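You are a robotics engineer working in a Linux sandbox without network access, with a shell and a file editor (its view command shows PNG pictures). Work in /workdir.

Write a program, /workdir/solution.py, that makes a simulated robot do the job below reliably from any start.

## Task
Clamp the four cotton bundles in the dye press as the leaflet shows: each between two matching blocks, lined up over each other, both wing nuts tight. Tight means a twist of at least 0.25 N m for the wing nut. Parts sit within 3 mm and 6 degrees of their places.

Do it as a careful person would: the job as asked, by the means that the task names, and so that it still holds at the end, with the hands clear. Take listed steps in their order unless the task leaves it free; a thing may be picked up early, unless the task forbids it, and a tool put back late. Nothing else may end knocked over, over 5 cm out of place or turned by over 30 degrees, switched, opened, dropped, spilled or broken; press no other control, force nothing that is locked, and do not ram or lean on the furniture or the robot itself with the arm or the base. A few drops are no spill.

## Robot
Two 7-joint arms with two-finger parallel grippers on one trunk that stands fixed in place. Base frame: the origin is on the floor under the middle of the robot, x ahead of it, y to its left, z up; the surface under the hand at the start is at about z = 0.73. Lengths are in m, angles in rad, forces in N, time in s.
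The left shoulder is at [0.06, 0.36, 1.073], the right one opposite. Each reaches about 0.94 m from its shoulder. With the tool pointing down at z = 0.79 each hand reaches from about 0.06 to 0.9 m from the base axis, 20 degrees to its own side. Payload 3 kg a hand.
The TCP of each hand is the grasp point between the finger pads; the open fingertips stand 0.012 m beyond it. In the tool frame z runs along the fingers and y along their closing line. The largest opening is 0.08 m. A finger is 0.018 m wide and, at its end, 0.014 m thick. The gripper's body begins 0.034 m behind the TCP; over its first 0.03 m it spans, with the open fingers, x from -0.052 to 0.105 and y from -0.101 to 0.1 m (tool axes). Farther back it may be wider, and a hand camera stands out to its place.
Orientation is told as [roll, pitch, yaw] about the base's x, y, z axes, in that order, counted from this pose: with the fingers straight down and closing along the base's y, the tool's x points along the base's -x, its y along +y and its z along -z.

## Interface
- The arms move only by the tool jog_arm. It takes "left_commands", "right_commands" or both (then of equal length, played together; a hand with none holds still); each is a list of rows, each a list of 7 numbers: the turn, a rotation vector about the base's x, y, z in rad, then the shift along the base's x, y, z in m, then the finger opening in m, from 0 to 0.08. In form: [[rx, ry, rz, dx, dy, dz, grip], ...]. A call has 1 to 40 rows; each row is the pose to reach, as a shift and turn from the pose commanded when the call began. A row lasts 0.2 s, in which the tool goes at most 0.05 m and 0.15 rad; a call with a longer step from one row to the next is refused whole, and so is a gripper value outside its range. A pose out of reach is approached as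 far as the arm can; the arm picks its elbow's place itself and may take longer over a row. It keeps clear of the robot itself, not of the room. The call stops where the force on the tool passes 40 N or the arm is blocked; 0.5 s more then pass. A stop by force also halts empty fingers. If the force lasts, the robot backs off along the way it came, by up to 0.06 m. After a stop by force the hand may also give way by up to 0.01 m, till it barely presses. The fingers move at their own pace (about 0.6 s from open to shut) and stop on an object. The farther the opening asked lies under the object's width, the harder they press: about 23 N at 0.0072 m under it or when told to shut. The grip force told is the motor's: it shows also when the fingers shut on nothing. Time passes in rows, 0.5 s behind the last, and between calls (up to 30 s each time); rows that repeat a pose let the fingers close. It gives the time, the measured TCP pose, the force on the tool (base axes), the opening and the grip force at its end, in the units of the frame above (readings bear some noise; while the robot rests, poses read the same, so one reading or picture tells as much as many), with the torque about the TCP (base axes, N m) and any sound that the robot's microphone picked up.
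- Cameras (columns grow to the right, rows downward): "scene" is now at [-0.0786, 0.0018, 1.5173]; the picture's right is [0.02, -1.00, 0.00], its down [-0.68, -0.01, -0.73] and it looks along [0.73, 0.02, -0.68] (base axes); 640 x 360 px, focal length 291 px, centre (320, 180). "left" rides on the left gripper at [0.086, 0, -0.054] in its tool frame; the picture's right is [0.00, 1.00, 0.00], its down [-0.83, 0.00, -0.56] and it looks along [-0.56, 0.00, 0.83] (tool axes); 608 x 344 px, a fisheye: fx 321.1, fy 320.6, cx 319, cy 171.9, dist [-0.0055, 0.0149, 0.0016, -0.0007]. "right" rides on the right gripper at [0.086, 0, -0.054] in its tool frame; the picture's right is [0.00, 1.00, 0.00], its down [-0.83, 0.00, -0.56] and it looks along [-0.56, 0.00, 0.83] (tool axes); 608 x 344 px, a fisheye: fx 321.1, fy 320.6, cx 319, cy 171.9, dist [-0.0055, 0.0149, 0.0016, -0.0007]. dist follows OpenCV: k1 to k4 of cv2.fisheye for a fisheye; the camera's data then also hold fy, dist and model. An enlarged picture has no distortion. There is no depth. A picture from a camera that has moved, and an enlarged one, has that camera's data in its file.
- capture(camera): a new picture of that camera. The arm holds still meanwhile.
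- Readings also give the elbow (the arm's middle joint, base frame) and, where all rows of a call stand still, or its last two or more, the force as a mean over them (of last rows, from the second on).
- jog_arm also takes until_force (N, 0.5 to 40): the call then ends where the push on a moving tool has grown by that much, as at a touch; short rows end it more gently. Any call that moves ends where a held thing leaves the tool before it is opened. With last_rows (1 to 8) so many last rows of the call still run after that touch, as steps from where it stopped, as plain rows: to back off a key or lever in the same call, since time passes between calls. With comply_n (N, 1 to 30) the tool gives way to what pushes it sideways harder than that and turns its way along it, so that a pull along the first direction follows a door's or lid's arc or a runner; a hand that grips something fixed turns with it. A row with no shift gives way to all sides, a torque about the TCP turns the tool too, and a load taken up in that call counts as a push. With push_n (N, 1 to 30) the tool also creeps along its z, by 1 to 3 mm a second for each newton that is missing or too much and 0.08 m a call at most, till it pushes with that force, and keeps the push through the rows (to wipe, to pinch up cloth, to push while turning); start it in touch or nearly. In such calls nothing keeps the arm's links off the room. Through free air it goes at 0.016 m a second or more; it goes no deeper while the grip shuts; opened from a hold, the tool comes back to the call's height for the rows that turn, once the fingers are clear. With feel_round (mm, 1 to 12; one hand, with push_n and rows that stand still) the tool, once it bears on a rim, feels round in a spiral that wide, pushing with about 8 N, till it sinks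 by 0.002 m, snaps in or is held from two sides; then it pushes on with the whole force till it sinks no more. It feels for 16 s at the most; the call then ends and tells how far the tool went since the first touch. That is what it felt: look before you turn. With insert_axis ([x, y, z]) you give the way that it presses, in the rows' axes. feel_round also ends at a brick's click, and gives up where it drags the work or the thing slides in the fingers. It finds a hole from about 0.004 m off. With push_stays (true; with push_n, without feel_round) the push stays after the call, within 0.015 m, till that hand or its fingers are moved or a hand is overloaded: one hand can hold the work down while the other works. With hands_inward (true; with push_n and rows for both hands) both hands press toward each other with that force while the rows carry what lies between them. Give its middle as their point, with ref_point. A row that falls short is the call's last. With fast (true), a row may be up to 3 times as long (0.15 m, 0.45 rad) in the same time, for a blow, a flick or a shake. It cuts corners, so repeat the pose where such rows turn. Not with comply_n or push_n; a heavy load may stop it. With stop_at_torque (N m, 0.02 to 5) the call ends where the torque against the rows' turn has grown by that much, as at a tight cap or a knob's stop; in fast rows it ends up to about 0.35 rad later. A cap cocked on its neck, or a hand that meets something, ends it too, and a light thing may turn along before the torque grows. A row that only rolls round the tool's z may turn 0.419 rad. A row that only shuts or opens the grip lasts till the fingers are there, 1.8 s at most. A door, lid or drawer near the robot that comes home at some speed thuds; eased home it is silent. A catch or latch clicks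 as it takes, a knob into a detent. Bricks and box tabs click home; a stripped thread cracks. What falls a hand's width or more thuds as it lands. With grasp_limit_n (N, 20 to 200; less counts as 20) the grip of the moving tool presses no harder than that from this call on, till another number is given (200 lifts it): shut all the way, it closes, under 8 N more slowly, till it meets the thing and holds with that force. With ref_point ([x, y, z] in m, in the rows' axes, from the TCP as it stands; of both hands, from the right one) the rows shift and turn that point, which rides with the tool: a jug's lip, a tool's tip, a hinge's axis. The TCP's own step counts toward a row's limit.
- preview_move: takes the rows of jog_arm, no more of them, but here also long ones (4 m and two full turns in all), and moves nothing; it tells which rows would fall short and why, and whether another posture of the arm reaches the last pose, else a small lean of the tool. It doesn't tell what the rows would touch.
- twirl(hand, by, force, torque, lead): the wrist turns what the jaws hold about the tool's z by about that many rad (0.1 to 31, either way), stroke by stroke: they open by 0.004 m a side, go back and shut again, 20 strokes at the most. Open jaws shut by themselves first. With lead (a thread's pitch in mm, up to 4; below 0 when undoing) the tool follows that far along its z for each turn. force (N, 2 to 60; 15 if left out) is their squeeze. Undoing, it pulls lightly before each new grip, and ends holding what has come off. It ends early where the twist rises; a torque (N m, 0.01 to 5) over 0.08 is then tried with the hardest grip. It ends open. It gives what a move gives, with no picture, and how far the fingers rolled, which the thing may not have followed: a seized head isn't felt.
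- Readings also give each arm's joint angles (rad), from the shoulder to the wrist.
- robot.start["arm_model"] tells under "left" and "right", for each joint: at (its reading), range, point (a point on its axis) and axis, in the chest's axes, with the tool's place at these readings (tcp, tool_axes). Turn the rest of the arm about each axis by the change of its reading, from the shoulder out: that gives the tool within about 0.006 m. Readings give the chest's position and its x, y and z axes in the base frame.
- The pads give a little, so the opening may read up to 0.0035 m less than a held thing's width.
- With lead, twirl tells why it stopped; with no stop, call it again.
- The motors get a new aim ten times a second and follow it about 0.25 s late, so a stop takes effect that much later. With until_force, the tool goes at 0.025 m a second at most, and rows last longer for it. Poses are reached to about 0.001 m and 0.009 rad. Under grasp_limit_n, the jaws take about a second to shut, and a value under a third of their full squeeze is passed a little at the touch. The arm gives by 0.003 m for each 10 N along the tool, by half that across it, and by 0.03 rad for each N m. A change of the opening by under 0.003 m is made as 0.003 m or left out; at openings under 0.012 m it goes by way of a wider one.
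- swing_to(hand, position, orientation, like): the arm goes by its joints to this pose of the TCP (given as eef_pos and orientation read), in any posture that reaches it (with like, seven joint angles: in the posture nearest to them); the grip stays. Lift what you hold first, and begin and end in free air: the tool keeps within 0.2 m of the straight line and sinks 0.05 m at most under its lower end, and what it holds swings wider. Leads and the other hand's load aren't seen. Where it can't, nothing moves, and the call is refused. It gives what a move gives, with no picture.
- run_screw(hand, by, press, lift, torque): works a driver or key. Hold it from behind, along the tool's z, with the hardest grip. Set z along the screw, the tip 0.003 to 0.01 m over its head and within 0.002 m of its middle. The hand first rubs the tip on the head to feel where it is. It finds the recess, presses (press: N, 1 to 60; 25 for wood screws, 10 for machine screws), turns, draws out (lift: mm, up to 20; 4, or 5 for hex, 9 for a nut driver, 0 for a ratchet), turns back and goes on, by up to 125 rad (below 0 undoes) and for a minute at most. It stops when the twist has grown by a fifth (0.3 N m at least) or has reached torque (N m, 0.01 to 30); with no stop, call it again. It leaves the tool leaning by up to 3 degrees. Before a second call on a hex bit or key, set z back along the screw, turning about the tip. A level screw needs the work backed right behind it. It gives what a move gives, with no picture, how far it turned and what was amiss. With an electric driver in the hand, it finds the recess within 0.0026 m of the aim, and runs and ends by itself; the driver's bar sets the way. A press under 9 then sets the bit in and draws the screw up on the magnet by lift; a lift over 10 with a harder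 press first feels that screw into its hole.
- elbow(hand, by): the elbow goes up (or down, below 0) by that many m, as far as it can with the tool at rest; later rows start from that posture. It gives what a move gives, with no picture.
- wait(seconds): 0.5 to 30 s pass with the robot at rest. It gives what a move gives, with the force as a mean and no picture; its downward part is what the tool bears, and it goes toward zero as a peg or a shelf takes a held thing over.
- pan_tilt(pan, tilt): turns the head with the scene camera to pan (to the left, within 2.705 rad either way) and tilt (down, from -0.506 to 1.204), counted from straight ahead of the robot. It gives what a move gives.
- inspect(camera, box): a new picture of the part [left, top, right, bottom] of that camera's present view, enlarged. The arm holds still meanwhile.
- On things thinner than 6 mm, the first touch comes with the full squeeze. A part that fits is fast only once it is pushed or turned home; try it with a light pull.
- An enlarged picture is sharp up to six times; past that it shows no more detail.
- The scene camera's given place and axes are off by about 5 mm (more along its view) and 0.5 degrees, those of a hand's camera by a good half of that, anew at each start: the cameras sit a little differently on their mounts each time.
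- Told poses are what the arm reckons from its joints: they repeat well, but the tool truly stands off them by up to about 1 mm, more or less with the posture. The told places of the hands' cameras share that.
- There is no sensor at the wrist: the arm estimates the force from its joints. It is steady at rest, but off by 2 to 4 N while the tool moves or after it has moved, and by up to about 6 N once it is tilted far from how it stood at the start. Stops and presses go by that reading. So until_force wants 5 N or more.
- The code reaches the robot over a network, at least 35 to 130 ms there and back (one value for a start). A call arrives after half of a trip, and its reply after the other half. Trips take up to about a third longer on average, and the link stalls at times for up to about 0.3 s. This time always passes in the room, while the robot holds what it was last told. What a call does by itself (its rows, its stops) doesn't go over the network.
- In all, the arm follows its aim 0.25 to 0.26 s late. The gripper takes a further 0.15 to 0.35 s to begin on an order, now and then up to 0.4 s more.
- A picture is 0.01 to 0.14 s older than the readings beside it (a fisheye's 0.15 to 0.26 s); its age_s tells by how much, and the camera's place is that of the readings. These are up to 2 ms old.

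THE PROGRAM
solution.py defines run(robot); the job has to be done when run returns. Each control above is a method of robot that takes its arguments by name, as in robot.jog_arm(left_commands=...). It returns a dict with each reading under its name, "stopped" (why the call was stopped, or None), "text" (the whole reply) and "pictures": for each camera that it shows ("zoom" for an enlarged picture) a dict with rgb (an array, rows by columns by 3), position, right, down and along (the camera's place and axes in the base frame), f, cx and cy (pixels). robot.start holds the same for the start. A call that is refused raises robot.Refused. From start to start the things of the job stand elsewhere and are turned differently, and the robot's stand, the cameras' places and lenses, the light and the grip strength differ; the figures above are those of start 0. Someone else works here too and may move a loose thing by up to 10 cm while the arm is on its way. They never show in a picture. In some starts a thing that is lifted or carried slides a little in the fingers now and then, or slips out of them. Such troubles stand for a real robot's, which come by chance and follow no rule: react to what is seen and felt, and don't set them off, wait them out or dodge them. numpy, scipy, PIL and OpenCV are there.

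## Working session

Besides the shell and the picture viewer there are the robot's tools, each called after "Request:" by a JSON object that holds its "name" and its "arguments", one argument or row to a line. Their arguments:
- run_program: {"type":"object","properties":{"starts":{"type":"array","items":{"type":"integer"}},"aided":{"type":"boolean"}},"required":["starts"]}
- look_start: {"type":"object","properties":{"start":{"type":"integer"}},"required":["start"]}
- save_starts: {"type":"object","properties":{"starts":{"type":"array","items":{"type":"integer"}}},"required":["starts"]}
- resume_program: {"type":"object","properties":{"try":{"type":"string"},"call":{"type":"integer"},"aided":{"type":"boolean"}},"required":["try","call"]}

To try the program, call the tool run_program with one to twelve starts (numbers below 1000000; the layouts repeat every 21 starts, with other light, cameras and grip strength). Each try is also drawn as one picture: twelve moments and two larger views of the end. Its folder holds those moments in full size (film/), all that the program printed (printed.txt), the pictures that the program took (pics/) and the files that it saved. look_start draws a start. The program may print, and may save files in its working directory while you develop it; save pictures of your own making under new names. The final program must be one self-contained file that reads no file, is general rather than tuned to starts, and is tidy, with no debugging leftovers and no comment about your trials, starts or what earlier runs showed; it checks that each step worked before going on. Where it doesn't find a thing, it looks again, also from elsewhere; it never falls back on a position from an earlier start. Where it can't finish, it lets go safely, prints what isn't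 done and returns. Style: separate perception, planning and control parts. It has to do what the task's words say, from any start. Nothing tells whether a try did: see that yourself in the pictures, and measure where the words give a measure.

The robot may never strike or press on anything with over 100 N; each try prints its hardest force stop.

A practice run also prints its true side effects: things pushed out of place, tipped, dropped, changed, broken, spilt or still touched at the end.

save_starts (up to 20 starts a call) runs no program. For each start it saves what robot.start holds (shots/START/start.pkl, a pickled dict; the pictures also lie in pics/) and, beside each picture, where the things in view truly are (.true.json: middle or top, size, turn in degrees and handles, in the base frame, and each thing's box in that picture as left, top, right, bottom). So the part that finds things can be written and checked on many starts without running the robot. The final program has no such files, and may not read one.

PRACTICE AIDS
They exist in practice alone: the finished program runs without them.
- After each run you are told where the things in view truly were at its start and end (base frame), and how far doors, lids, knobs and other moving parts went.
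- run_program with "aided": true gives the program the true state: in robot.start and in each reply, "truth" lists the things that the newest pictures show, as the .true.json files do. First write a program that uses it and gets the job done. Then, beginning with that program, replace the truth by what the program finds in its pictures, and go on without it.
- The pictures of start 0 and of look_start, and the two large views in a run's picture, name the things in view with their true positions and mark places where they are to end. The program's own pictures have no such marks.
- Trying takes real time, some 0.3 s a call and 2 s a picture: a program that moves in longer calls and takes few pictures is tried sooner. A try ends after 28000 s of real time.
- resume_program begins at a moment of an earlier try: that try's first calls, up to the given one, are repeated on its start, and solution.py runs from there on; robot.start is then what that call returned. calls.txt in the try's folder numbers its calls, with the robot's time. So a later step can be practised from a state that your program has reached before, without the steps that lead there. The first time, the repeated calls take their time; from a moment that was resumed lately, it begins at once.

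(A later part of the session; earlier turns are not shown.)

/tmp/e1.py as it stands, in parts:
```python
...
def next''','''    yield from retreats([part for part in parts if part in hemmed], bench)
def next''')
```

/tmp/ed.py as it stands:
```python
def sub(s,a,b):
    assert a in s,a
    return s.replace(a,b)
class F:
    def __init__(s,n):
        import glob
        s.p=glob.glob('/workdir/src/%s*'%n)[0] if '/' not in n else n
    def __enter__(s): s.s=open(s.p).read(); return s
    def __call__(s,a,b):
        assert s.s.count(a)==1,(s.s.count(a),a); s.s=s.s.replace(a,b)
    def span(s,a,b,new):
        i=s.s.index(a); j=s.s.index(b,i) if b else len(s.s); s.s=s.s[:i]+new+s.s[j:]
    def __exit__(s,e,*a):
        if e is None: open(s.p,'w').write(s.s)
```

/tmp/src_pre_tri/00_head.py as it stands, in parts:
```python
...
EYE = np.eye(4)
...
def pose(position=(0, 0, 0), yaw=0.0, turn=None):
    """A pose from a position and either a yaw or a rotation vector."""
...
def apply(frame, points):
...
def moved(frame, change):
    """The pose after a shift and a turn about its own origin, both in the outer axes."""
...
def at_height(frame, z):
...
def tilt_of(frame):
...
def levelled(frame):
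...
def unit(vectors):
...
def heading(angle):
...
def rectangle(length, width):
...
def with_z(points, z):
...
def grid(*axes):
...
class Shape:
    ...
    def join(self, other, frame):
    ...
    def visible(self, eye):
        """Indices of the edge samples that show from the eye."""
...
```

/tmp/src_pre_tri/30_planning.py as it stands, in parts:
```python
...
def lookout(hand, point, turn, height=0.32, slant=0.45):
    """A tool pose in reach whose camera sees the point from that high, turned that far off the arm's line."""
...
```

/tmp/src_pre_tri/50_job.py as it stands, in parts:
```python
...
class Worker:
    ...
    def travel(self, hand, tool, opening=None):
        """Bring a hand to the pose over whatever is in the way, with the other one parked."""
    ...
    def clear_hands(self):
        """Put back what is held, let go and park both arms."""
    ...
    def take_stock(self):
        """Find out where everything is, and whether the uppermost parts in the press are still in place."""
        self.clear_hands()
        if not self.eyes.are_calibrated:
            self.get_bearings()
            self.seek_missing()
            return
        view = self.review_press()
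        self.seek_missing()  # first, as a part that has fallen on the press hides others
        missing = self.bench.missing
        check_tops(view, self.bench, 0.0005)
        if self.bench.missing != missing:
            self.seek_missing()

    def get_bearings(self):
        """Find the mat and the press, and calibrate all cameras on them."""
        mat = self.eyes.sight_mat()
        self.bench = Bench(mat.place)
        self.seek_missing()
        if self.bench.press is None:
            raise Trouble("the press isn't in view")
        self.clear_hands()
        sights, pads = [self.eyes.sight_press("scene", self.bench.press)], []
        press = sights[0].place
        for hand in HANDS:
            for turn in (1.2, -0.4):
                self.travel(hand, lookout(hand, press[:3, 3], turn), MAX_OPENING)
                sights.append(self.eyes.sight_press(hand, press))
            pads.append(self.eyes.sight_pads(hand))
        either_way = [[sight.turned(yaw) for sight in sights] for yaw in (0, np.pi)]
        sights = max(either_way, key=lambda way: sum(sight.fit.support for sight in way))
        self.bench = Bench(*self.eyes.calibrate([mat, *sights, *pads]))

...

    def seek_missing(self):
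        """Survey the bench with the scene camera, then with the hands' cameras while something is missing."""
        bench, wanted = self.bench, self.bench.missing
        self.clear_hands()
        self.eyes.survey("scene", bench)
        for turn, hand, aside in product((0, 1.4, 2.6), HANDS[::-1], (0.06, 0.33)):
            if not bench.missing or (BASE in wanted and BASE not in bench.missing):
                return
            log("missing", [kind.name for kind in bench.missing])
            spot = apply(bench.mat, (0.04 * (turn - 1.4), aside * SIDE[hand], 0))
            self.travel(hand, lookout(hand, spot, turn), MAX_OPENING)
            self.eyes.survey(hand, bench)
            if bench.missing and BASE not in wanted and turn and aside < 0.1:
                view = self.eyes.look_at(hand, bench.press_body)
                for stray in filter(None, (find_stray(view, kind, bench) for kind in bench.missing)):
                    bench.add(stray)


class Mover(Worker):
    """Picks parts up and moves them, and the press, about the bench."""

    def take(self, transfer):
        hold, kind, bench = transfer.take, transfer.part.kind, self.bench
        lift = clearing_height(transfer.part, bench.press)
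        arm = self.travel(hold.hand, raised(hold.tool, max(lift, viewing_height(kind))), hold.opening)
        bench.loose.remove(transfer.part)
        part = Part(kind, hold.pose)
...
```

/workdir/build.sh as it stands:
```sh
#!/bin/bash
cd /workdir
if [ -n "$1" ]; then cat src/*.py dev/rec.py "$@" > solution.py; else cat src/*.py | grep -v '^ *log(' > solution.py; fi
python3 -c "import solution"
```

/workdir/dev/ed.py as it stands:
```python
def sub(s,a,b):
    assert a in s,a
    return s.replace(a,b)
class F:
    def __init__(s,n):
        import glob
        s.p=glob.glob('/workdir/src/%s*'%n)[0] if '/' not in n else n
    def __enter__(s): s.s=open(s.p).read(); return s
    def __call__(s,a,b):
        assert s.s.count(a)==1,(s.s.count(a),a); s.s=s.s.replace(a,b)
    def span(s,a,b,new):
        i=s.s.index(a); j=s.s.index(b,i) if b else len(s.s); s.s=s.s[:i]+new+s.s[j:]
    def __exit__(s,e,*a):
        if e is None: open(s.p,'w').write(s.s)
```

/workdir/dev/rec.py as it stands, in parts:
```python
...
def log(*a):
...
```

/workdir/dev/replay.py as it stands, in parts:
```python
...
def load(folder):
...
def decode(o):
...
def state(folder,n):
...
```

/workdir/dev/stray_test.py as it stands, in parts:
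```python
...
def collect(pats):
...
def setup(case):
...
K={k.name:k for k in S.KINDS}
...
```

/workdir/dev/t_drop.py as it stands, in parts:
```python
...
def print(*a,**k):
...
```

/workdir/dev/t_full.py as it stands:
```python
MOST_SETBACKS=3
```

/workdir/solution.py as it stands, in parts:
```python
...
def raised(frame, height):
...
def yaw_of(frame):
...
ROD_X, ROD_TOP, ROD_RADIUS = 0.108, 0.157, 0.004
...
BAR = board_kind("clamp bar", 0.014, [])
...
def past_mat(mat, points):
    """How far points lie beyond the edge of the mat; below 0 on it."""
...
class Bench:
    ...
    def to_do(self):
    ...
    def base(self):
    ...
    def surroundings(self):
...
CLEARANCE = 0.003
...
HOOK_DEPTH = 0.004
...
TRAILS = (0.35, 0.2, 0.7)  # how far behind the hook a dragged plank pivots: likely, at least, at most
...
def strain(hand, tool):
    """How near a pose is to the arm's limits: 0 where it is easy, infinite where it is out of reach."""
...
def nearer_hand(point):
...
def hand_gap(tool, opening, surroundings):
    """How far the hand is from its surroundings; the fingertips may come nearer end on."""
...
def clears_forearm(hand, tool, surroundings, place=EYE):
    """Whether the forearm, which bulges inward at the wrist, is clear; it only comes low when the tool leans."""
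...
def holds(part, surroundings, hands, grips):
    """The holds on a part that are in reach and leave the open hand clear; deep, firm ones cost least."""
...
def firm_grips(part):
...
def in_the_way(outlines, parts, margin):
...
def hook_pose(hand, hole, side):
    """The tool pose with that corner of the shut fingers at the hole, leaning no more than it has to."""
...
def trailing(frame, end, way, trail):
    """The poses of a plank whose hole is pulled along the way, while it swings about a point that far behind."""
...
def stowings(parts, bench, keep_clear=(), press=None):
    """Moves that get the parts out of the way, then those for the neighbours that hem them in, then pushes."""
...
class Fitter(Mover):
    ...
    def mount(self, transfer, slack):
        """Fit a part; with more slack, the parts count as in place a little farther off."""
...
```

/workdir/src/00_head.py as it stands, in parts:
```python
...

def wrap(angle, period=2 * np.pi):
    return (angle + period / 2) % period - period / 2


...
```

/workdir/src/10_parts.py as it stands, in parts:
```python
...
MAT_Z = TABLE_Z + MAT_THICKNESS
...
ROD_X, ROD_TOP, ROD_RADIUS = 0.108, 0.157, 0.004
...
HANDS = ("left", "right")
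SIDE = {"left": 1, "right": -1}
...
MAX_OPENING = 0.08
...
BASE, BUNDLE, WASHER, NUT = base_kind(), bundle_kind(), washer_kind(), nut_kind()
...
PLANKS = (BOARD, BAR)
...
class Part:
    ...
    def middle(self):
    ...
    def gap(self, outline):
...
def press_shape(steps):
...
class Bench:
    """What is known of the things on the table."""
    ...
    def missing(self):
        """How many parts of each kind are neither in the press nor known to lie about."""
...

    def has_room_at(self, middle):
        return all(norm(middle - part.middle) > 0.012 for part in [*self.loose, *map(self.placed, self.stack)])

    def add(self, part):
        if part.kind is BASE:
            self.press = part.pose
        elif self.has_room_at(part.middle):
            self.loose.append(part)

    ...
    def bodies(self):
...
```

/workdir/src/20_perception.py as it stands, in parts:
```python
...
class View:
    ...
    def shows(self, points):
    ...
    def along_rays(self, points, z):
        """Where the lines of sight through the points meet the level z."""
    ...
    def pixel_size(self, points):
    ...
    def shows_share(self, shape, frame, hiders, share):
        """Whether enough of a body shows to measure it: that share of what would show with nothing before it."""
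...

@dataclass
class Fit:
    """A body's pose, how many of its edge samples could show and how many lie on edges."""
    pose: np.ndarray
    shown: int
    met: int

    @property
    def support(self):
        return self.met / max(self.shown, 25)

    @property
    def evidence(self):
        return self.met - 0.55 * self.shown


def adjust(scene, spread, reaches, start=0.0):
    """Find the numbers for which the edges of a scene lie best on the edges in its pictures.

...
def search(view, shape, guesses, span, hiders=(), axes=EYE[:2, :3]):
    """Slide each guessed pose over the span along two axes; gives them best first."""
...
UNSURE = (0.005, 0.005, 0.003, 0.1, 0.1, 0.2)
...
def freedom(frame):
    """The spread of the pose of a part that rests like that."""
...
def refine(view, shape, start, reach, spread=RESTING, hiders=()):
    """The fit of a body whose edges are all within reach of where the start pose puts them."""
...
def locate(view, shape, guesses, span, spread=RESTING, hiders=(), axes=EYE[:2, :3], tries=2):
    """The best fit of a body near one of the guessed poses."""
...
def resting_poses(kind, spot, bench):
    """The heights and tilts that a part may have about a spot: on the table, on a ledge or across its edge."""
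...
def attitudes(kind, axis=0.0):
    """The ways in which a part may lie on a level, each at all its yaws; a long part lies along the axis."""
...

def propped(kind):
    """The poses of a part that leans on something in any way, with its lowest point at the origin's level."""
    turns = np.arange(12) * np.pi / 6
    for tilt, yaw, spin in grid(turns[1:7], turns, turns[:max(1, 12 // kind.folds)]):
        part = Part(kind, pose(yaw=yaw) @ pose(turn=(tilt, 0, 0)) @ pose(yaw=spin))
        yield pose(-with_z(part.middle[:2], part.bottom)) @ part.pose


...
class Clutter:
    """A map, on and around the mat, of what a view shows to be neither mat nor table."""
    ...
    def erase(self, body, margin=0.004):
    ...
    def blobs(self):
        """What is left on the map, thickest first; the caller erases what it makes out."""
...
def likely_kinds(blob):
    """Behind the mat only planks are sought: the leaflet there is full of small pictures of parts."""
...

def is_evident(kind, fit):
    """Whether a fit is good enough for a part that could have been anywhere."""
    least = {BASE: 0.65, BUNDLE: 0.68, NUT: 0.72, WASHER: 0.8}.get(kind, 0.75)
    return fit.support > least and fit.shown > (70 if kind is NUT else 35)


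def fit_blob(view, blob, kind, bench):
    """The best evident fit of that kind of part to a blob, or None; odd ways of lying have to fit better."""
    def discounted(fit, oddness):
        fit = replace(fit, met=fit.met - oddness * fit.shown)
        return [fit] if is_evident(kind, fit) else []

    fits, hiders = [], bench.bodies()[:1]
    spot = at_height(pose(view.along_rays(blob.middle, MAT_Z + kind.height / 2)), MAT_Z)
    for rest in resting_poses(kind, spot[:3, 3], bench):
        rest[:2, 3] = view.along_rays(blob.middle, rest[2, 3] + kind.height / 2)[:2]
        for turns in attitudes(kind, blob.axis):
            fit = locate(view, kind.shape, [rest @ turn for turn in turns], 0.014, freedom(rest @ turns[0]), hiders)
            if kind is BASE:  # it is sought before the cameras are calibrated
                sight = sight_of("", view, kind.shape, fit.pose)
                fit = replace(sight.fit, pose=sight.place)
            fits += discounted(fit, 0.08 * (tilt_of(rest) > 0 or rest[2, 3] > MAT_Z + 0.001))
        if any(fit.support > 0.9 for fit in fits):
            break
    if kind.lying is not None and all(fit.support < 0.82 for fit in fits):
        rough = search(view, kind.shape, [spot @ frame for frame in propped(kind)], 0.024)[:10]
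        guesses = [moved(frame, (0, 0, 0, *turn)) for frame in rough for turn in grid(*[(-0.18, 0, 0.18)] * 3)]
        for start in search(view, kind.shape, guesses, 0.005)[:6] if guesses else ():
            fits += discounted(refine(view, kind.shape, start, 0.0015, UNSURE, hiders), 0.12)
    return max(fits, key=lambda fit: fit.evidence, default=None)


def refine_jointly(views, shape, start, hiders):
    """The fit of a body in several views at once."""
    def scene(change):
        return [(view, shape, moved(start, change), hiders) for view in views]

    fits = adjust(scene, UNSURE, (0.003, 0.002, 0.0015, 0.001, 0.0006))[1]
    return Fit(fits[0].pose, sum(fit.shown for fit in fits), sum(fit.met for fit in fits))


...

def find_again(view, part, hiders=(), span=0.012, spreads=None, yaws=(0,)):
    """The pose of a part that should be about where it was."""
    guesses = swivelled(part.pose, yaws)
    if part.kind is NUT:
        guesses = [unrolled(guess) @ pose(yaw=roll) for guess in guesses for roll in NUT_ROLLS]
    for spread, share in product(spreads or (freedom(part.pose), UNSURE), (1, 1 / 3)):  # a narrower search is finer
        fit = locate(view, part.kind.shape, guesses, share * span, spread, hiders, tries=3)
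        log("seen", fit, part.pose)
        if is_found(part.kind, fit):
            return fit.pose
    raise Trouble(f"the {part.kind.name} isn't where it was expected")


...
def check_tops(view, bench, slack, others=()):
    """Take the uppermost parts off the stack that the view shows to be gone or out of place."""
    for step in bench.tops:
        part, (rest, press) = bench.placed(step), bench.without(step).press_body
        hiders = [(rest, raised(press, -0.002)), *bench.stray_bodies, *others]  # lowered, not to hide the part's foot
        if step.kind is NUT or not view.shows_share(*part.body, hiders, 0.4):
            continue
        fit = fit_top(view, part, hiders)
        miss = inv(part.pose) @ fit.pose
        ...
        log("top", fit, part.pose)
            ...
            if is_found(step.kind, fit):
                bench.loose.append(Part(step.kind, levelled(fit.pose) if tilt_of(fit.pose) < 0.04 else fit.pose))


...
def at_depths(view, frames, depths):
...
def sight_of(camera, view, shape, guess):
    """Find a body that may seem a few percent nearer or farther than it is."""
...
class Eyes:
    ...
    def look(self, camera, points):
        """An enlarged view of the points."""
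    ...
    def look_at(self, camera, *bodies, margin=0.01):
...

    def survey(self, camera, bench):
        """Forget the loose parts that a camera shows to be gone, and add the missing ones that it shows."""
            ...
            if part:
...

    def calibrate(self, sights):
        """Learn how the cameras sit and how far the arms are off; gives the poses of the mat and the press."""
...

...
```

View /tmp/s.png

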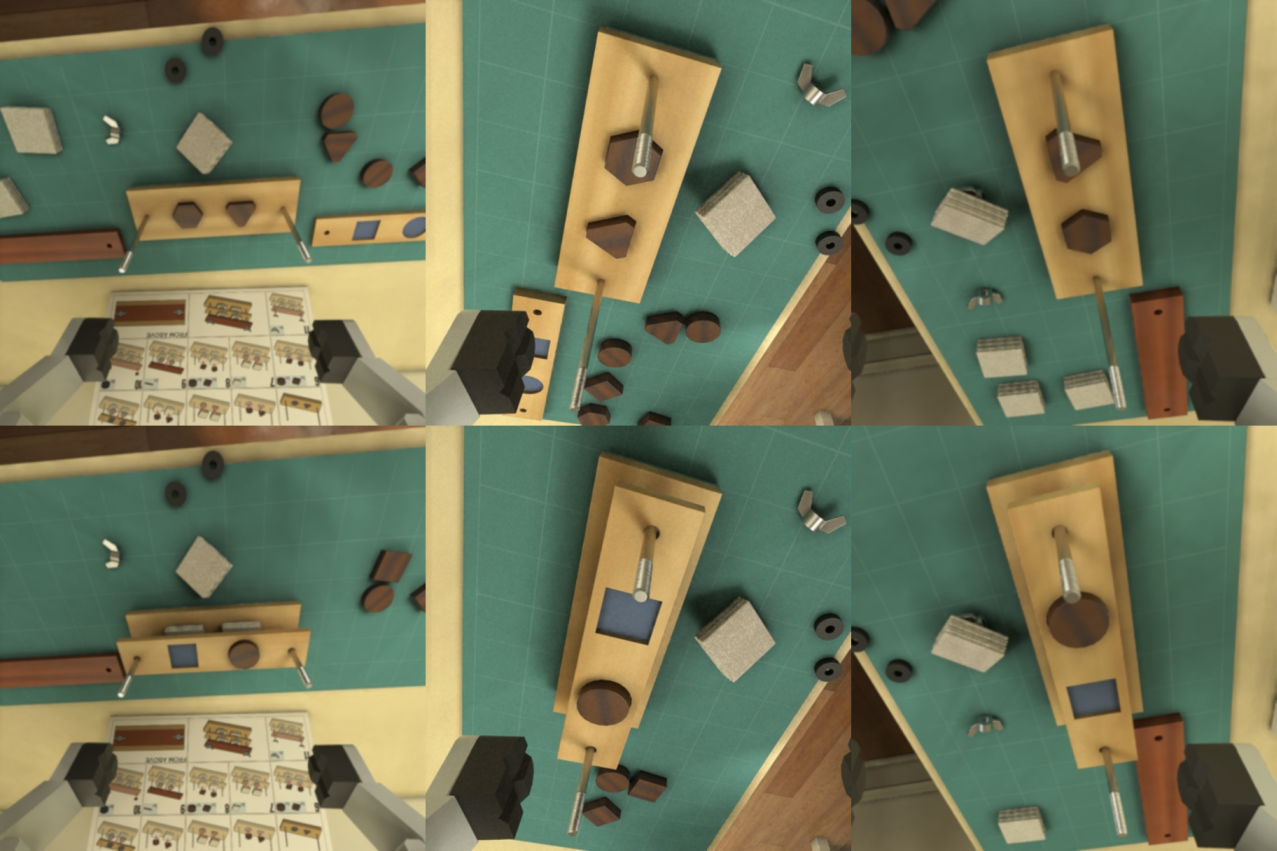

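```bash
cd /workdir && cat > /tmp/e.py <<'E'
from ed import F
s=open('src/20_perception.py').read()
cut=lambda a,b:s[s.index(a):s.index(b)]
with F('20') as f:
    f(cut('def propped(','@dataclass\nclass Blob'),'''def propped(kind, axis):
    """The poses of a part that leans on something in any way, with its lowest point at the origin's level."""
    turns, flats = np.arange(12) * np.pi / 6, attitudes(kind, axis)[0]
    tilts = np.arange(1, 4) * min(0.25, 0.009 / kind.radius) if kind.lying is None else turns[1:7]
    for tilt, yaw, flat in product(tilts, turns, flats[::len(tilts) // 2]):
        part = Part(kind, pose(turn=with_z(tilt * heading(yaw), 0)) @ flat)
        yield pose(-with_z(part.middle[:2], part.bottom)) @ part.pose


''')
    f(cut('def is_evident(','def find_again('),'''def is_evident(kind, fit):
    """Whether a fit is good enough for a part that could have been anywhere."""
    least = {BASE: 0.65, BUNDLE: 0.68, NUT: 0.72, WASHER: 0.8}.get(kind, 0.75)
    return (fit.support > least and fit.shown > (70 if kind is NUT else 35)
            and (kind.lying is not None or tilt_of(fit.pose) < 1.1))


def best_evident(kind, fits):
    return max((fit for fit in fits if is_evident(kind, fit)), key=lambda fit: fit.evidence, default=None)


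def fit_blob(view, blob, kind, bench):
    """The fits of that kind of part to a blob; odd ways of lying count for less."""
    def has_fit(support):
        return any(is_evident(kind, fit) and fit.support > support for fit in fits)

    fits, hiders = [], bench.bodies()[:1]
    spot = at_height(pose(view.along_rays(blob.middle, MAT_Z + kind.height / 2)), MAT_Z)
    for rest in resting_poses(kind, spot[:3, 3], bench):
        rest[:2, 3] = view.along_rays(blob.middle, rest[2, 3] + kind.height / 2)[:2]
        for turns in attitudes(kind, blob.axis):
            fit = locate(view, kind.shape, [rest @ turn for turn in turns], 0.014, freedom(rest @ turns[0]), hiders)
            if kind is BASE:  # it is sought before the cameras are calibrated
                sight = sight_of("", view, kind.shape, fit.pose)
                fit = replace(sight.fit, pose=sight.place)
            fits.append(fit.discounted(0.08 * (tilt_of(rest) > 0 or rest[2, 3] > MAT_Z + 0.001)))
        if has_fit(0.9):
            break
    if not has_fit(0.82):
        rough = search(view, kind.shape, [spot @ frame for frame in propped(kind, blob.axis)], 0.024)[:10]
        turns = grid(*[(-1, 0, 1)] * 3) * min(0.18, 0.004 / kind.radius)
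        guesses = [moved(frame, (0, 0, 0, *turn)) for frame in rough for turn in turns]
        for start in search(view, kind.shape, guesses, 0.005)[:6] if guesses else ():
            fits.append(refine(view, kind.shape, start, 0.0015, UNSURE, hiders).discounted(0.12))
    return fits


def cross_checked(fits, kind, view, others, bench):
    """What becomes of the best fits in a view when others have to show the part too, be it nearer or farther."""
    def joint_fit(views, start, spread):
        each = adjust(lambda change: [(one, shape, moved(start, change), hiders) for one in views],
                      spread, (0.003, 0.002, 0.0015, 0.001, 0.0006))[1]
        return Fit(flattened(each[0].pose), sum(fit.shown for fit in each), sum(fit.met for fit in each))

    shape, hiders, checked = kind.shape, bench.bodies(), []
    for seen in (fit.pose for fit in sorted(fits, key=lambda fit: -fit.evidence)[:6]):
        showing = [other for other in others if other.shows_share(shape, seen, hiders, 0.3)]
        showing = sorted(showing, key=lambda other: other.pixel_size(seen[:3, 3]))[:2]
        if showing:
            starts = search(showing[0], shape, at_depths(view, [seen], np.arange(-15, 16) * 0.002), 0.002, hiders)
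            checked += [joint_fit([view, *showing], start, spread).discounted(0.06 * (spread is UNSURE))
                        for start, spread in ((seen, freedom(seen)), (starts[0], UNSURE))]
    return [fit for fit in checked if bench.has_room_for(Part(kind, fit.pose))]


def find_stray(view, others, kind, bench):
    """A part of that kind that has fallen on the press, or None."""
    ledges = [Part(BASE, EYE)] + [step for step in bench.stack if step in bench.tops or step.kind in PLANKS]
    heights = {ledge.pose[2, 3] + ledge.kind.height for ledge in ledges}
    fits = [locate(view, kind.shape, [bench.press @ pose(spot) @ turn for turn in turns], 0.018, UNSURE,
                   [bench.press_body], tries=1)
            for spot in grid(np.arange(-4, 5) * 0.03, (-0.03, 0, 0.03), list(heights)) for turns in attitudes(kind)[:2]]
    fit = best_evident(kind, cross_checked(fits, kind, view, others, bench))
    log("stray", fit, EYE)
    return Part(kind, fit.pose) if fit and fit.shown > 90 and fit.support > 0.8 else None


''')
    f('''        return self.met - 0.55 * self.shown
''','''        return self.met - 0.55 * self.shown

    def discounted(self, share):
        return replace(self, met=self.met - share * self.shown)
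''')
    f('''levelled(fit.pose) if tilt_of(fit.pose) < 0.04 else fit.pose''','flattened(fit.pose)')
    f(cut('    def survey(','    def calibrate('),'''    def survey(self, camera, bench, others=None):
        """Forget the loose parts that a camera shows to be gone, and add the missing ones that it shows.

        Where other views are given, one of them has to show a part too. Gives the views that it took.
        """
        corners = with_z(grid(*np.c_[Clutter.LOW - [0.02, 0], Clutter.HIGH]), 0)
        clutter = Clutter(self.look(camera, apply(bench.mat, corners)), bench.mat)
        bench.loose = list(filter(clutter.bears_out, bench.loose))
        for body in bench.bodies():
            clutter.erase(body)
        views, wanted = [], bench.missing
        for blob in clutter.blobs():
            kinds = [kind for kind in likely_kinds(blob) if kind in wanted & bench.missing]
            if not kinds:
                continue
            half = (0.15, 0.07) if blob.length > 0.13 else (0.05, 0.05)
            around = apply(pose(blob.middle, blob.axis), with_z(2 * rectangle(*half), 0))
            if not any(view.shows(around).all() for view in views):
                views.append(self.look(camera, around))
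            view, found = next((view for view in views if view.shows(around).all()), views[-1]), {}
            for kind in kinds:
                fits = fit_blob(view, blob, kind, bench)
                fit = best_evident(kind, fits if others is None else cross_checked(fits, kind, view, others, bench))
                if fit:
                    found[Part(kind, fit.pose)] = fit
            part = max(filter(clutter.bears_out, found), default=None,
                       key=lambda part: found[part].evidence * part.kind.shape.step)
            if part:
                log(camera + " " + part.kind.name, found[part], EYE)
                clutter.erase(part.body)
                bench.add(part)
        return views or [clutter.view]

''')
with F('00') as f:
    f('''def wrap(angle''','''def flattened(frame):
    """A measured pose without its tilt, if that is too slight to be real."""
    return levelled(frame) if tilt_of(frame) < 0.04 else frame


def wrap(angle''')
with F('10') as f:
    f('''    def has_room_at(self, middle):
        return all(norm(middle - part.middle) > 0.012 for part in [*self.loose, *map(self.placed, self.stack)])
''','''    def has_room_for(self, part):
        return (press_shape(tuple(self.stack)).gap(apply(inv(self.press), [part.middle])) > -ROD_RADIUS - 0.001 and
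                all(norm(part.middle - other.middle) > 0.012 for other in [*self.loose, *map(self.placed, self.stack)]))
''')
    f('self.has_room_at(part.middle)','self.has_room_for(part)')
s=open('src/50_job.py').read()
with F('50') as f:
    f(cut('    def seek_missing(','class Mover'),'''    def seek_missing(self, may_be_piled=True):
        """Survey the bench with the scene camera, then with the hands' cameras while something is missing.

        One view doesn't tell how high a part lies that may have fallen on something; that takes two.
        """
        bench, wanted = self.bench, self.bench.missing
        self.clear_hands()
        views = self.eyes.survey("scene", bench, [] if may_be_piled else None)
        for turn, hand, aside in product((0, 1.4, 2.6), HANDS[::-1], (0.06, 0.33)):
            if not bench.missing or (BASE in wanted and BASE not in bench.missing):
                return
            log("missing", [kind.name for kind in bench.missing])
            spot = apply(bench.mat, (0.04 * (turn - 1.4), aside * SIDE[hand], 0))
            self.travel(hand, lookout(hand, spot, turn), MAX_OPENING)
            new = self.eyes.survey(hand, bench, views if may_be_piled else None)
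            if bench.missing and may_be_piled and aside < 0.1:
                new.append(self.eyes.look_at(hand, bench.press_body))
                for stray in filter(None, (turn and find_stray(new[-1], views, kind, bench) for kind in bench.missing)):
                    bench.add(stray)
            views += new


''')
    f('''            self.get_bearings()
            self.seek_missing()''','''            self.get_bearings()
            self.seek_missing(may_be_piled=False)''')
    f('''        self.bench = Bench(mat.place)
        self.seek_missing()''','''        self.bench = Bench(mat.place)
        self.seek_missing(may_be_piled=False)''')
E
PYTHONPATH=dev python3 /tmp/e.py && ./build.sh dev/t_full.py && cat > dev/seek_test.py <<'E'
"""the new surveys on the recorded pictures of recoveries (zooms are taken from what was recorded at that lookout)"""
import sys; sys.path.insert(0,'/workdir/dev')
from stray_test import *
cases=collect([a for a in sys.argv[1:] if a.startswith('runs')]); only=[a for a in sys.argv[1:] if not a.startswith('runs')]
for name,case in cases.items():
    if only and not any(o in name for o in only): continue
    S.log=lambda *a:None
    try: job,pv=setup(case)
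    except S.Trouble: continue
    f,a,ns,miss,tr=case; L=load(f)[1]; b=job.bench; groups=[]; t0=time.time(); out=[]
    for n in range(ns[0]+2,ns[-1]+1):
        nm,k,o=L[n-1]; job.link.readings.update(o)
        if nm=='inspect':
            v=job.eyes.view(k['camera'],decode(o)['pictures']['zoom']); v.n=n
            if not groups or np.linalg.norm(groups[-1][1][0].eye-v.eye)>0.005: groups.append((k['camera'],[]))
            groups[-1][1].append(v)
    def lg(*a):
        if len(a)==3 and isinstance(a[1],S.Fit):
            kind=K.get(a[0].split(' ',1)[-1],cur[0]); m=S.Part(kind,a[1].pose).middle; d=[np.linalg.norm(m-c) for t,c in tr if kind.name in t]
            out.append('%d:%s %.2f/%d e%s t%d'%(i,(a[0][0]+' '+kind.name)[:9],a[1].support,a[1].shown,'%.0f'%(1000*min(d)) if d else np.round(m,3),np.degrees(S.tilt_of(a[1].pose))))
    S.log=lg; views=[]; cur=[None]
    for i,(cam,vs) in enumerate(groups[:13]):
        if not b.missing: break
        it=iter([vs[0]])
        job.eyes.look=lambda c,pts:next(it,None) or max(vs,key=lambda v:(v.shows(pts.mean(0)+0.8*(pts-pts.mean(0))).all(),v.focal))
        new=job.eyes.survey(cam,b,views)
        if i==1: new.append(pv[0])
        if b.missing and vs[-1].n in ns:
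            new.append(vs[-1])
            for kind in b.missing:
                cur[0]=kind; s=S.find_stray(vs[-1],views,kind,b)
                if s: b.add(s); out[-1]+='*'
        views+=new
    print(name[9:],len(b.stack),' | '.join(out),'MISSING',[k.name for k in b.missing],'%.0fs'%(time.time()-t0),flush=True)
E
export OMP_NUM_THREADS=1; (timeout 570 python3 dev/seek_test.py 2016 2019@252 2020 2021 2023 2024@825 2030 > /tmp/o1.txt 2>&1 & timeout 570 python3 dev/seek_test.py 2027 2029@254 2029@473 > /tmp/o2.txt 2>&1; wait); tail -n 20 /tmp/o1.txt /tmp/o2.txt
```

```text
==> /tmp/o1.txt <==
2016@622 12 1:r washer 0.98/177 e282 t0 | 1:r washer 0.92/179 e1 t0 | 1:r wing nu 0.87/324 e[ 0.585 -0.028  0.75 ] t0 | 1:r wing nu 0.88/321 e[ 0.608 -0.08   0.75 ] t0 | 5:s square  0.91/259 e1 t0* MISSING [] 31s
2016@731 14 1:r washer 0.95/176 e263 t0 | 1:r wing nu 0.88/324 e[ 0.585 -0.028  0.75 ] t0 | 1:r wing nu 0.88/321 e[ 0.608 -0.08   0.75 ] t0 | 5:s washer 0.91/142 e1 t0* MISSING [] 24s
2019@252 1 1:r washer 0.96/178 e193 t0 | 1:r washer 0.97/179 e1 t0 | 1:r wing nu 0.92/325 e[ 0.612 -0.151  0.75 ] t0 | 1:r wing nu 0.87/316 e[ 0.612 -0.07   0.75 ] t0 | 5:s hexagon 0.94/127 e1 t0* MISSING [] 20s
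2020@223 3 1:r washer 0.93/154 e2 t0 | 1:r wing nu 0.81/275 e[ 0.751 -0.583  0.738] t91 | 1:r wing nu 0.83/282 e[ 0.693 -0.558  0.741] t0 | 1:r washer 0.84/179 e206 t48 | 5:s cotton  0.91/346 e2 t0* MISSING [] 34s
2021@479 10 1:r washer 0.91/179 e1 t0 | 1:r washer 0.97/178 e159 t0 | 1:r wing nu 0.85/307 e[ 0.532 -0.094  0.748] t85 | 1:r wing nu 0.85/302 e[ 0.546 -0.17   0.749] t99 | 5:s cotton  0.91/379 e1 t0* MISSING [] 38s
2023@391 5 1:r washer 0.91/178 e244 t0 | 1:r washer 0.96/180 e1 t0 | 1:r wing nu 0.87/315 e[ 0.631 -0.043  0.75 ] t0 | 1:r wing nu 0.89/312 e[ 0.625 -0.116  0.745] t98 | 6:r cotton  0.92/385 e2 t0 MISSING ['hexagon block'] 54s
2024@825 11 1:r square  0.86/59 e177 t7 | 1:r washer 0.94/267 e1 t0 | 1:r washer 0.94/267 e162 t0 | 1:r wing nu 0.87/474 e[ 0.603 -0.052  0.747] t90 | 1:r wing nu 0.87/482 e[ 0.597 -0.166  0.747] t91 | 5:s round b 0.89/176 e1 t0* | 7:s clamp b 0.84/366 e114 t0* MISSING [] 80s
2030@176 2 1:r washer 0.98/176 e333 t0 | 1:r washer 0.95/172 e1 t0 | 1:r wing nu 0.84/330 e[ 0.647 -0.277  0.75 ] t0 | 1:r wing nu 0.86/329 e[0.623 0.003 0.747] t89 | 5:s cotton  0.83/363 e3 t6* MISSING [] 31s
2030@283 3 1:r washer 0.98/176 e333 t0 | 1:r washer 0.93/171 e1 t0 | 1:r wing nu 0.93/332 e[ 0.647 -0.277  0.75 ] t0 | 1:r wing nu 0.83/330 e[0.623 0.003 0.747] t88 | 5:s cotton  0.89/370 e1 t0* MISSING [] 26s
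2030@363 5 1:r washer 0.99/176 e333 t0 | 1:r washer 0.92/171 e1 t0 | 1:r wing nu 0.92/331 e[ 0.648 -0.277  0.75 ] t0 | 1:r wing nu 0.83/334 e[0.626 0.003 0.745] t100 | 5:s hexagon 0.92/228 e0 t0* MISSING [] 26s

==> /tmp/o2.txt <==
2027@164 2 1:r cotton  0.83/257 e2 t8 | 1:r washer 0.98/178 e54 t0 | 1:r wing nu 0.90/303 e[ 0.604 -0.116  0.748] t93 | 1:r washer 0.96/179 e0 t0 MISSING ['washer', 'wing nut'] 173s
2027@263 3 1:r cotton  0.92/257 e1 t19 | 1:r washer 0.98/178 e54 t0 | 1:r wing nu 0.88/303 e[ 0.605 -0.116  0.746] t92 | 1:r washer 0.96/179 e1 t0 MISSING ['washer', 'wing nut'] 174s
2027@483 6 1:r cotton  0.78/385 e8 t3 | 1:r washer 0.96/269 e54 t0 | 1:r washer 0.98/259 e1 t0 | 1:r wing nu 0.86/448 e[ 0.605 -0.116  0.746] t92 | 4:l cotton  0.93/385 e1 t28 MISSING ['washer', 'wing nut'] 161s
```

```bash
cd /workdir && cat > /tmp/e.py <<'E'
from ed import F
s=open('src/20_perception.py').read()
cut=lambda a,b:s[s.index(a):s.index(b)]
with F('20') as f:
    f(cut('def cross_checked(','def find_stray('),'''def joint_fit(views, shape, start, spread, hiders):
    """The fit of a body in several views at once; it counts for less where most of the body is hidden."""
    each = adjust(lambda change: [(view, shape, moved(start, change), hiders) for view in views],
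                  spread, (0.003, 0.002, 0.0015, 0.001, 0.0006))[1]
    at_most = sum(len(shape.visible(apply(inv(start), view.eye))) for view in views)
    return Fit(flattened(each[0].pose), max(0.45 * at_most, sum(fit.shown for fit in each)), sum(fit.met for fit in each))


def from_other_sides(view, others, body, hiders):
    """Up to two views, the finest first, that show a body from other sides than that view and each other."""
    chosen, spot = [view], body[1][:3, 3]
    for other in sorted(others, key=lambda other: other.pixel_size(spot)):
        if (len(chosen) < 3 and all(norm(unit(spot - other.eye) - unit(spot - one.eye)) > 0.35 for one in chosen)
                and other.shows_share(*body, hiders, 0.3)):
            chosen.append(other)
    return chosen[1:]


def cross_checked(fits, kind, view, others, bench):
    """What becomes of the best fits in a view when others have to show the part too, be it nearer or farther."""
    shape, hiders, checked = kind.shape, bench.bodies(), []
    for fit in sorted(fits, key=lambda fit: -fit.evidence)[:8]:
        sides = from_other_sides(view, others, (shape, fit.pose), hiders)
        if sides:
            start = search(sides[0], shape, at_depths(view, [fit.pose], np.arange(-15, 16) * 0.002), 0.002, hiders)[0]
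            checked += [replace(joint_fit([view, *sides], shape, frame, spread, hiders), doubt=min(doubt, 0.06))
                        for frame, spread, doubt in ((fit.pose, freedom(fit.pose), fit.doubt), (start, UNSURE, 1))]
    return [fit for fit in checked if bench.has_room_for(Part(kind, fit.pose))]


''')
    f('''        return self.met - 0.55 * self.shown

    def discounted(self, share):
        return replace(self, met=self.met - share * self.shown)
''','''        return self.met - (0.55 + self.doubt) * self.shown
''')
    f('''    met: int
''','''    met: int
    doubt: float = 0.0  # the share of the samples that is written off because the pose is an odd one
''')
    f('return self.met / max(self.shown, 25)','return self.met / max(self.shown, 25) - self.doubt')
    f('fits.append(fit.discounted(0.08 * (tilt_of(rest) > 0 or rest[2, 3] > MAT_Z + 0.001)))','fits.append(replace(fit, doubt=0.08 * (tilt_of(rest) > 0 or rest[2, 3] > MAT_Z + 0.001)))')
    f('fits.append(refine(view, kind.shape, start, 0.0015, UNSURE, hiders).discounted(0.12))','fits.append(replace(refine(view, kind.shape, start, 0.0015, UNSURE, hiders), doubt=0.12))')
    f('''def fit_blob(view, blob, kind, bench):
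    """The fits of that kind of part to a blob; odd ways of lying count for less."""''','''def fit_blob(view, blob, kind, bench, enough):
    """The fits of that kind of part to a blob; leaning ones too, unless another has enough support."""''')
    f('    if not has_fit(0.82):','    if not has_fit(enough):')
    f('fits = fit_blob(view, blob, kind, bench)\n','fits = fit_blob(view, blob, kind, bench, 0.82 if others is None else 0.95)\n')
    f('''    fit = best_evident(kind, cross_checked(fits, kind, view, others, bench))
    log("stray", fit, EYE)
    return Part(kind, fit.pose) if fit and fit.shown > 90 and fit.support > 0.8 else None''','''    fit = best_evident(kind, cross_checked([replace(fit, doubt=0.06) for fit in fits], kind, view, others, bench))
    log("stray", fit, EYE)
    return Part(kind, fit.pose) if fit and fit.support > 0.8 else None''')
s=open('src/10_parts.py').read()
with F('10') as f:
    f(cut('    def has_room_for','    def add('),'''    def has_room_for(self, part):
        middles = np.array([other.middle for other in [self.base, *self.loose, *map(self.placed, self.stack)]])
        return (norm(middles - part.middle, axis=1).min() > 0.012
                and part.kind.shape.gap(apply(inv(part.pose), middles)) > 0
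                and press_shape(tuple(self.stack)).gap(apply(inv(self.press), [part.middle])) > -ROD_RADIUS - 0.001)

''')
E
PYTHONPATH=dev python3 /tmp/e.py && ./build.sh dev/t_full.py && python3 - <<'E'
s=open('dev/seek_test.py').read()
s=s.replace("    S.log=lg; views","    if os.environ.get('CLEAR'): b.loose=[]\n    S.log=lg; views")
s=s.replace("else np.round(m,3),","and kind is not S.WASHER else 'z%.1f'%(m[2]*1000-739),")
open('dev/seek_test.py','w').write(s)
E
export OMP_NUM_THREADS=1; ( (CLEAR=1 timeout 250 python3 dev/seek_test.py 2023; timeout 320 python3 dev/seek_test.py 2016@731 2019@252 2020 2021 2024@825 2030@363) > /tmp/o1.txt 2>&1 & timeout 570 python3 dev/seek_test.py 2027@164 2027@483 2029@473 > /tmp/o2.txt 2>&1; wait); tail -n 20 /tmp/o1.txt /tmp/o2.txt
```

```text
==> /tmp/o1.txt <==
2023@391 5 1:r cotton  0.99/256 e1 t0 | 1:r hexagon 0.84/172 e2 t14 | 1:r square  1.00/180 e2 t0 | 1:r round b 1.00/124 e1 t0 | 1:r square  1.00/180 e2 t0 | 1:r washer 0.91/178 ez4.0 t0 | 1:r washer 0.96/180 ez4.0 t0 | 1:r wing nu 0.87/315 ez10.9 t0 | 1:r wing nu 0.89/312 ez6.1 t98 | 2:r clamp b 0.99/572 e2 t0 | 2:r cotton  0.76/239 e202 t5 | 3:l middle  0.83/622 e3 t0 | 4:l cotton  0.72/180 e7 t0 MISSING ['round block'] 117s
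2016@731 14 1:r washer 0.95/176 ez4.0 t0 | 1:r wing nu 0.88/324 ez10.9 t0 | 1:r wing nu 0.88/321 ez10.9 t0 | 5:s washer 0.85/146 ez140.3 t0* MISSING [] 35s
2019@252 1 1:r washer 0.96/178 ez4.0 t0 | 1:r washer 0.97/179 ez4.0 t0 | 1:r wing nu 0.92/325 ez10.9 t0 | 1:r wing nu 0.87/316 ez10.9 t0 | 5:s hexagon 0.94/127 e1 t0* MISSING [] 38s
2020@223 3 1:r washer 0.93/154 ez4.0 t0 | 1:r wing nu 0.81/275 ez-1.5 t91 | 1:r wing nu 0.83/282 ez1.9 t0 | 1:r washer 0.84/179 ez2.6 t48 | 5:s cotton  0.91/346 e2 t0* MISSING [] 62s
2021@479 10 1:r washer 0.91/179 ez4.0 t0 | 1:r washer 0.97/178 ez4.0 t0 | 1:r wing nu 0.85/307 ez8.7 t85 | 1:r wing nu 0.85/302 ez9.7 t99 | 5:s cotton  0.91/379 e1 t0* MISSING [] 57s
2024@825 11 1:r washer 1.00/177 ez4.0 t0 | 1:r washer 0.94/179 ez4.0 t0 | 1:r wing nu 0.86/318 ez7.7 t90 | 1:r wing nu 0.79/318 ez5.7 t101 | 5:r clamp b 0.99/490 e0 t0 | 5:s round b 0.94/132 e1 t0* | 5:s square  0.94/209 e1 t0* MISSING [] 87s

==> /tmp/o2.txt <==
2027@164 2 1:r cotton  0.92/241 e1 t28 | 1:r washer 0.98/178 ez4.0 t0 | 1:r wing nu 0.90/303 ez8.5 t93 | 1:r washer 0.96/179 ez4.0 t0 MISSING ['washer', 'wing nut'] 162s
2027@483 6 1:r cotton  0.92/258 e1 t36 | 1:r washer 0.96/178 ez4.0 t0 | 1:r washer 0.97/170 ez4.0 t0 | 1:r wing nu 0.88/303 ez7.3 t92 MISSING ['washer', 'wing nut'] 254s
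2029@473 1 1:r wing nu 0.83/203 ez0.8 t73 | 1:r washer 0.87/175 ez1.0 t40 | 1:r washer 0.85/89 ez5.3 t42 | 1:r wing nu 0.75/163 ez9.5 t81 | 5:s triangl 0.88/177 e4 t0* | 5:s cotton  0.92/385 e2 t10* | 6:r cotton  0.93/347 e1 t0 | 7:s cotton  0.89/382 e1 t10* MISSING ['triangle block'] 82s
```

```bash
cd /workdir && cat > /tmp/e.py <<'E'
from ed import F
with F('20') as f:
    f('''    return [fit for fit in checked if bench.has_room_for(Part(kind, fit.pose))]''','''    return [fit for fit in checked
            if bench.has_room_for(Part(kind, fit.pose)) and (kind is NUT or not fit.doubt or fit.support > 0.8)]''')
    f('''    return Part(kind, fit.pose) if fit and fit.support > 0.8 else None''','''    return fit and Part(kind, fit.pose)''')
    f('''    return Fit(flattened(each[0].pose), max(0.45 * at_most, sum(fit.shown for fit in each)), sum(fit.met for fit in each))''',
'''    shown = max(round(0.45 * at_most), sum(fit.shown for fit in each))
    return Fit(flattened(each[0].pose), shown, sum(fit.met for fit in each))''')
with F('10') as f:
    f('''    @property
    def footprint(self):''','''    @property
    def is_piled(self):
        """Whether it lies on something; a block, bundle or plank may also lean on it."""
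        return (self.top - self.kind.height if self.kind.lying is None else self.bottom) > MAT_Z + 0.004

    @property
    def footprint(self):''')
with F('30') as f:
    f('''    step, strays = bench.to_do[0], in_the_way([bench.base.footprint], bench.loose, 1e-6)
    yield from stowings([part for part in strays if part.kind is not step.kind], bench)
''','''    step, strays = bench.to_do[0], in_the_way([bench.base.footprint], bench.loose, 1e-6)
    uppermost = sorted((part for part in bench.loose if part.is_piled or part in strays), key=lambda part: -part.top)
    yield from stowings([part for part in uppermost if part.kind is not step.kind or not firm_grips(part)], bench)
''')
    f('''[part for part in parts if part in strays] or parts''','''[part for part in parts if part in uppermost] or parts''')
with F('50') as f:
    f('''                fitter.mount(action, slack=0.0003 * (mounts[action.step] - 1))
''','''                fitter.mount(action, slack=0.0003 * (mounts[action.step] - 1))
            is_sure = not (isinstance(action, Transfer) and action.part.is_piled)  # it may have hidden something
''')
E
PYTHONPATH=dev python3 /tmp/e.py && ./build.sh dev/t_full.py && cat > /tmp/a.py <<'E'
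import sys; sys.path.insert(0,'dev')
from replay import *
from solution import *
job=state('runs/084_start2024',1015); b=job.bench; part=[p for p in b.loose if p.kind is BAR][0]
print(apply(inv(b.mat),part.middle))
fixed=replace(b,loose=[]).surroundings()
def is_handy(frame):
    rest = Part(part.kind, frame)
    return (past_mat(b.mat, apply(frame, [(-ROD_X, 0, 0), (ROD_X, 0, 0)])).max() < -0.01
            and any(strain(hold.hand, hold.tool) == 0 for hold in holds(rest, fixed, HANDS, firm_grips(rest))))
for end,k in product((-1,1),range(-6,7)):
    yaw=yaw_of(b.mat)+k*np.pi/12
    ways = (with_z(-length * heading(yaw), 0) for length in np.arange(0.03, 0.45, 0.01))
    way = next((way for way in ways if is_handy([*trailing(part.pose, end, way, TRAILS[0])][-1])), None)
    if way is None: continue
    hole=apply(part.pose,(end*ROD_X,0,BAR.height)); hand=nearer_hand(hole)
    swept = [Part(part.kind, frame).footprint for trail in TRAILS for frame in trailing(part.pose, end, way, trail)]
    if in_the_way(swept[1:], [b.base], 0.003): continue
    for side in (-1,1):
        path = [raised(hook_pose(hand, spot, side), -HOOK_DEPTH) for spot in np.linspace(hole, hole + way, 8)]
        print(end,k,'%.2f'%norm(way),hand,[(int(strain(hand,t)<9),int(hand_gap(t,0,fixed)>CLEARANCE),int(clears_forearm(hand,t,fixed))) for t in path[:4]])
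E
python3 /tmp/a.py
```

```text
[ 0.163  -0.0134  0.007 ]
1 -5 0.25 left [(1, 0, 0), (1, 0, 1), (1, 0, 1), (1, 1, 1)]
1 -5 0.25 left [(1, 0, 0), (1, 0, 1), (1, 0, 1), (1, 0, 1)]
```

```bash
cd /workdir && ./build.sh dev/t_drop.py
```

```text
(no output)
```

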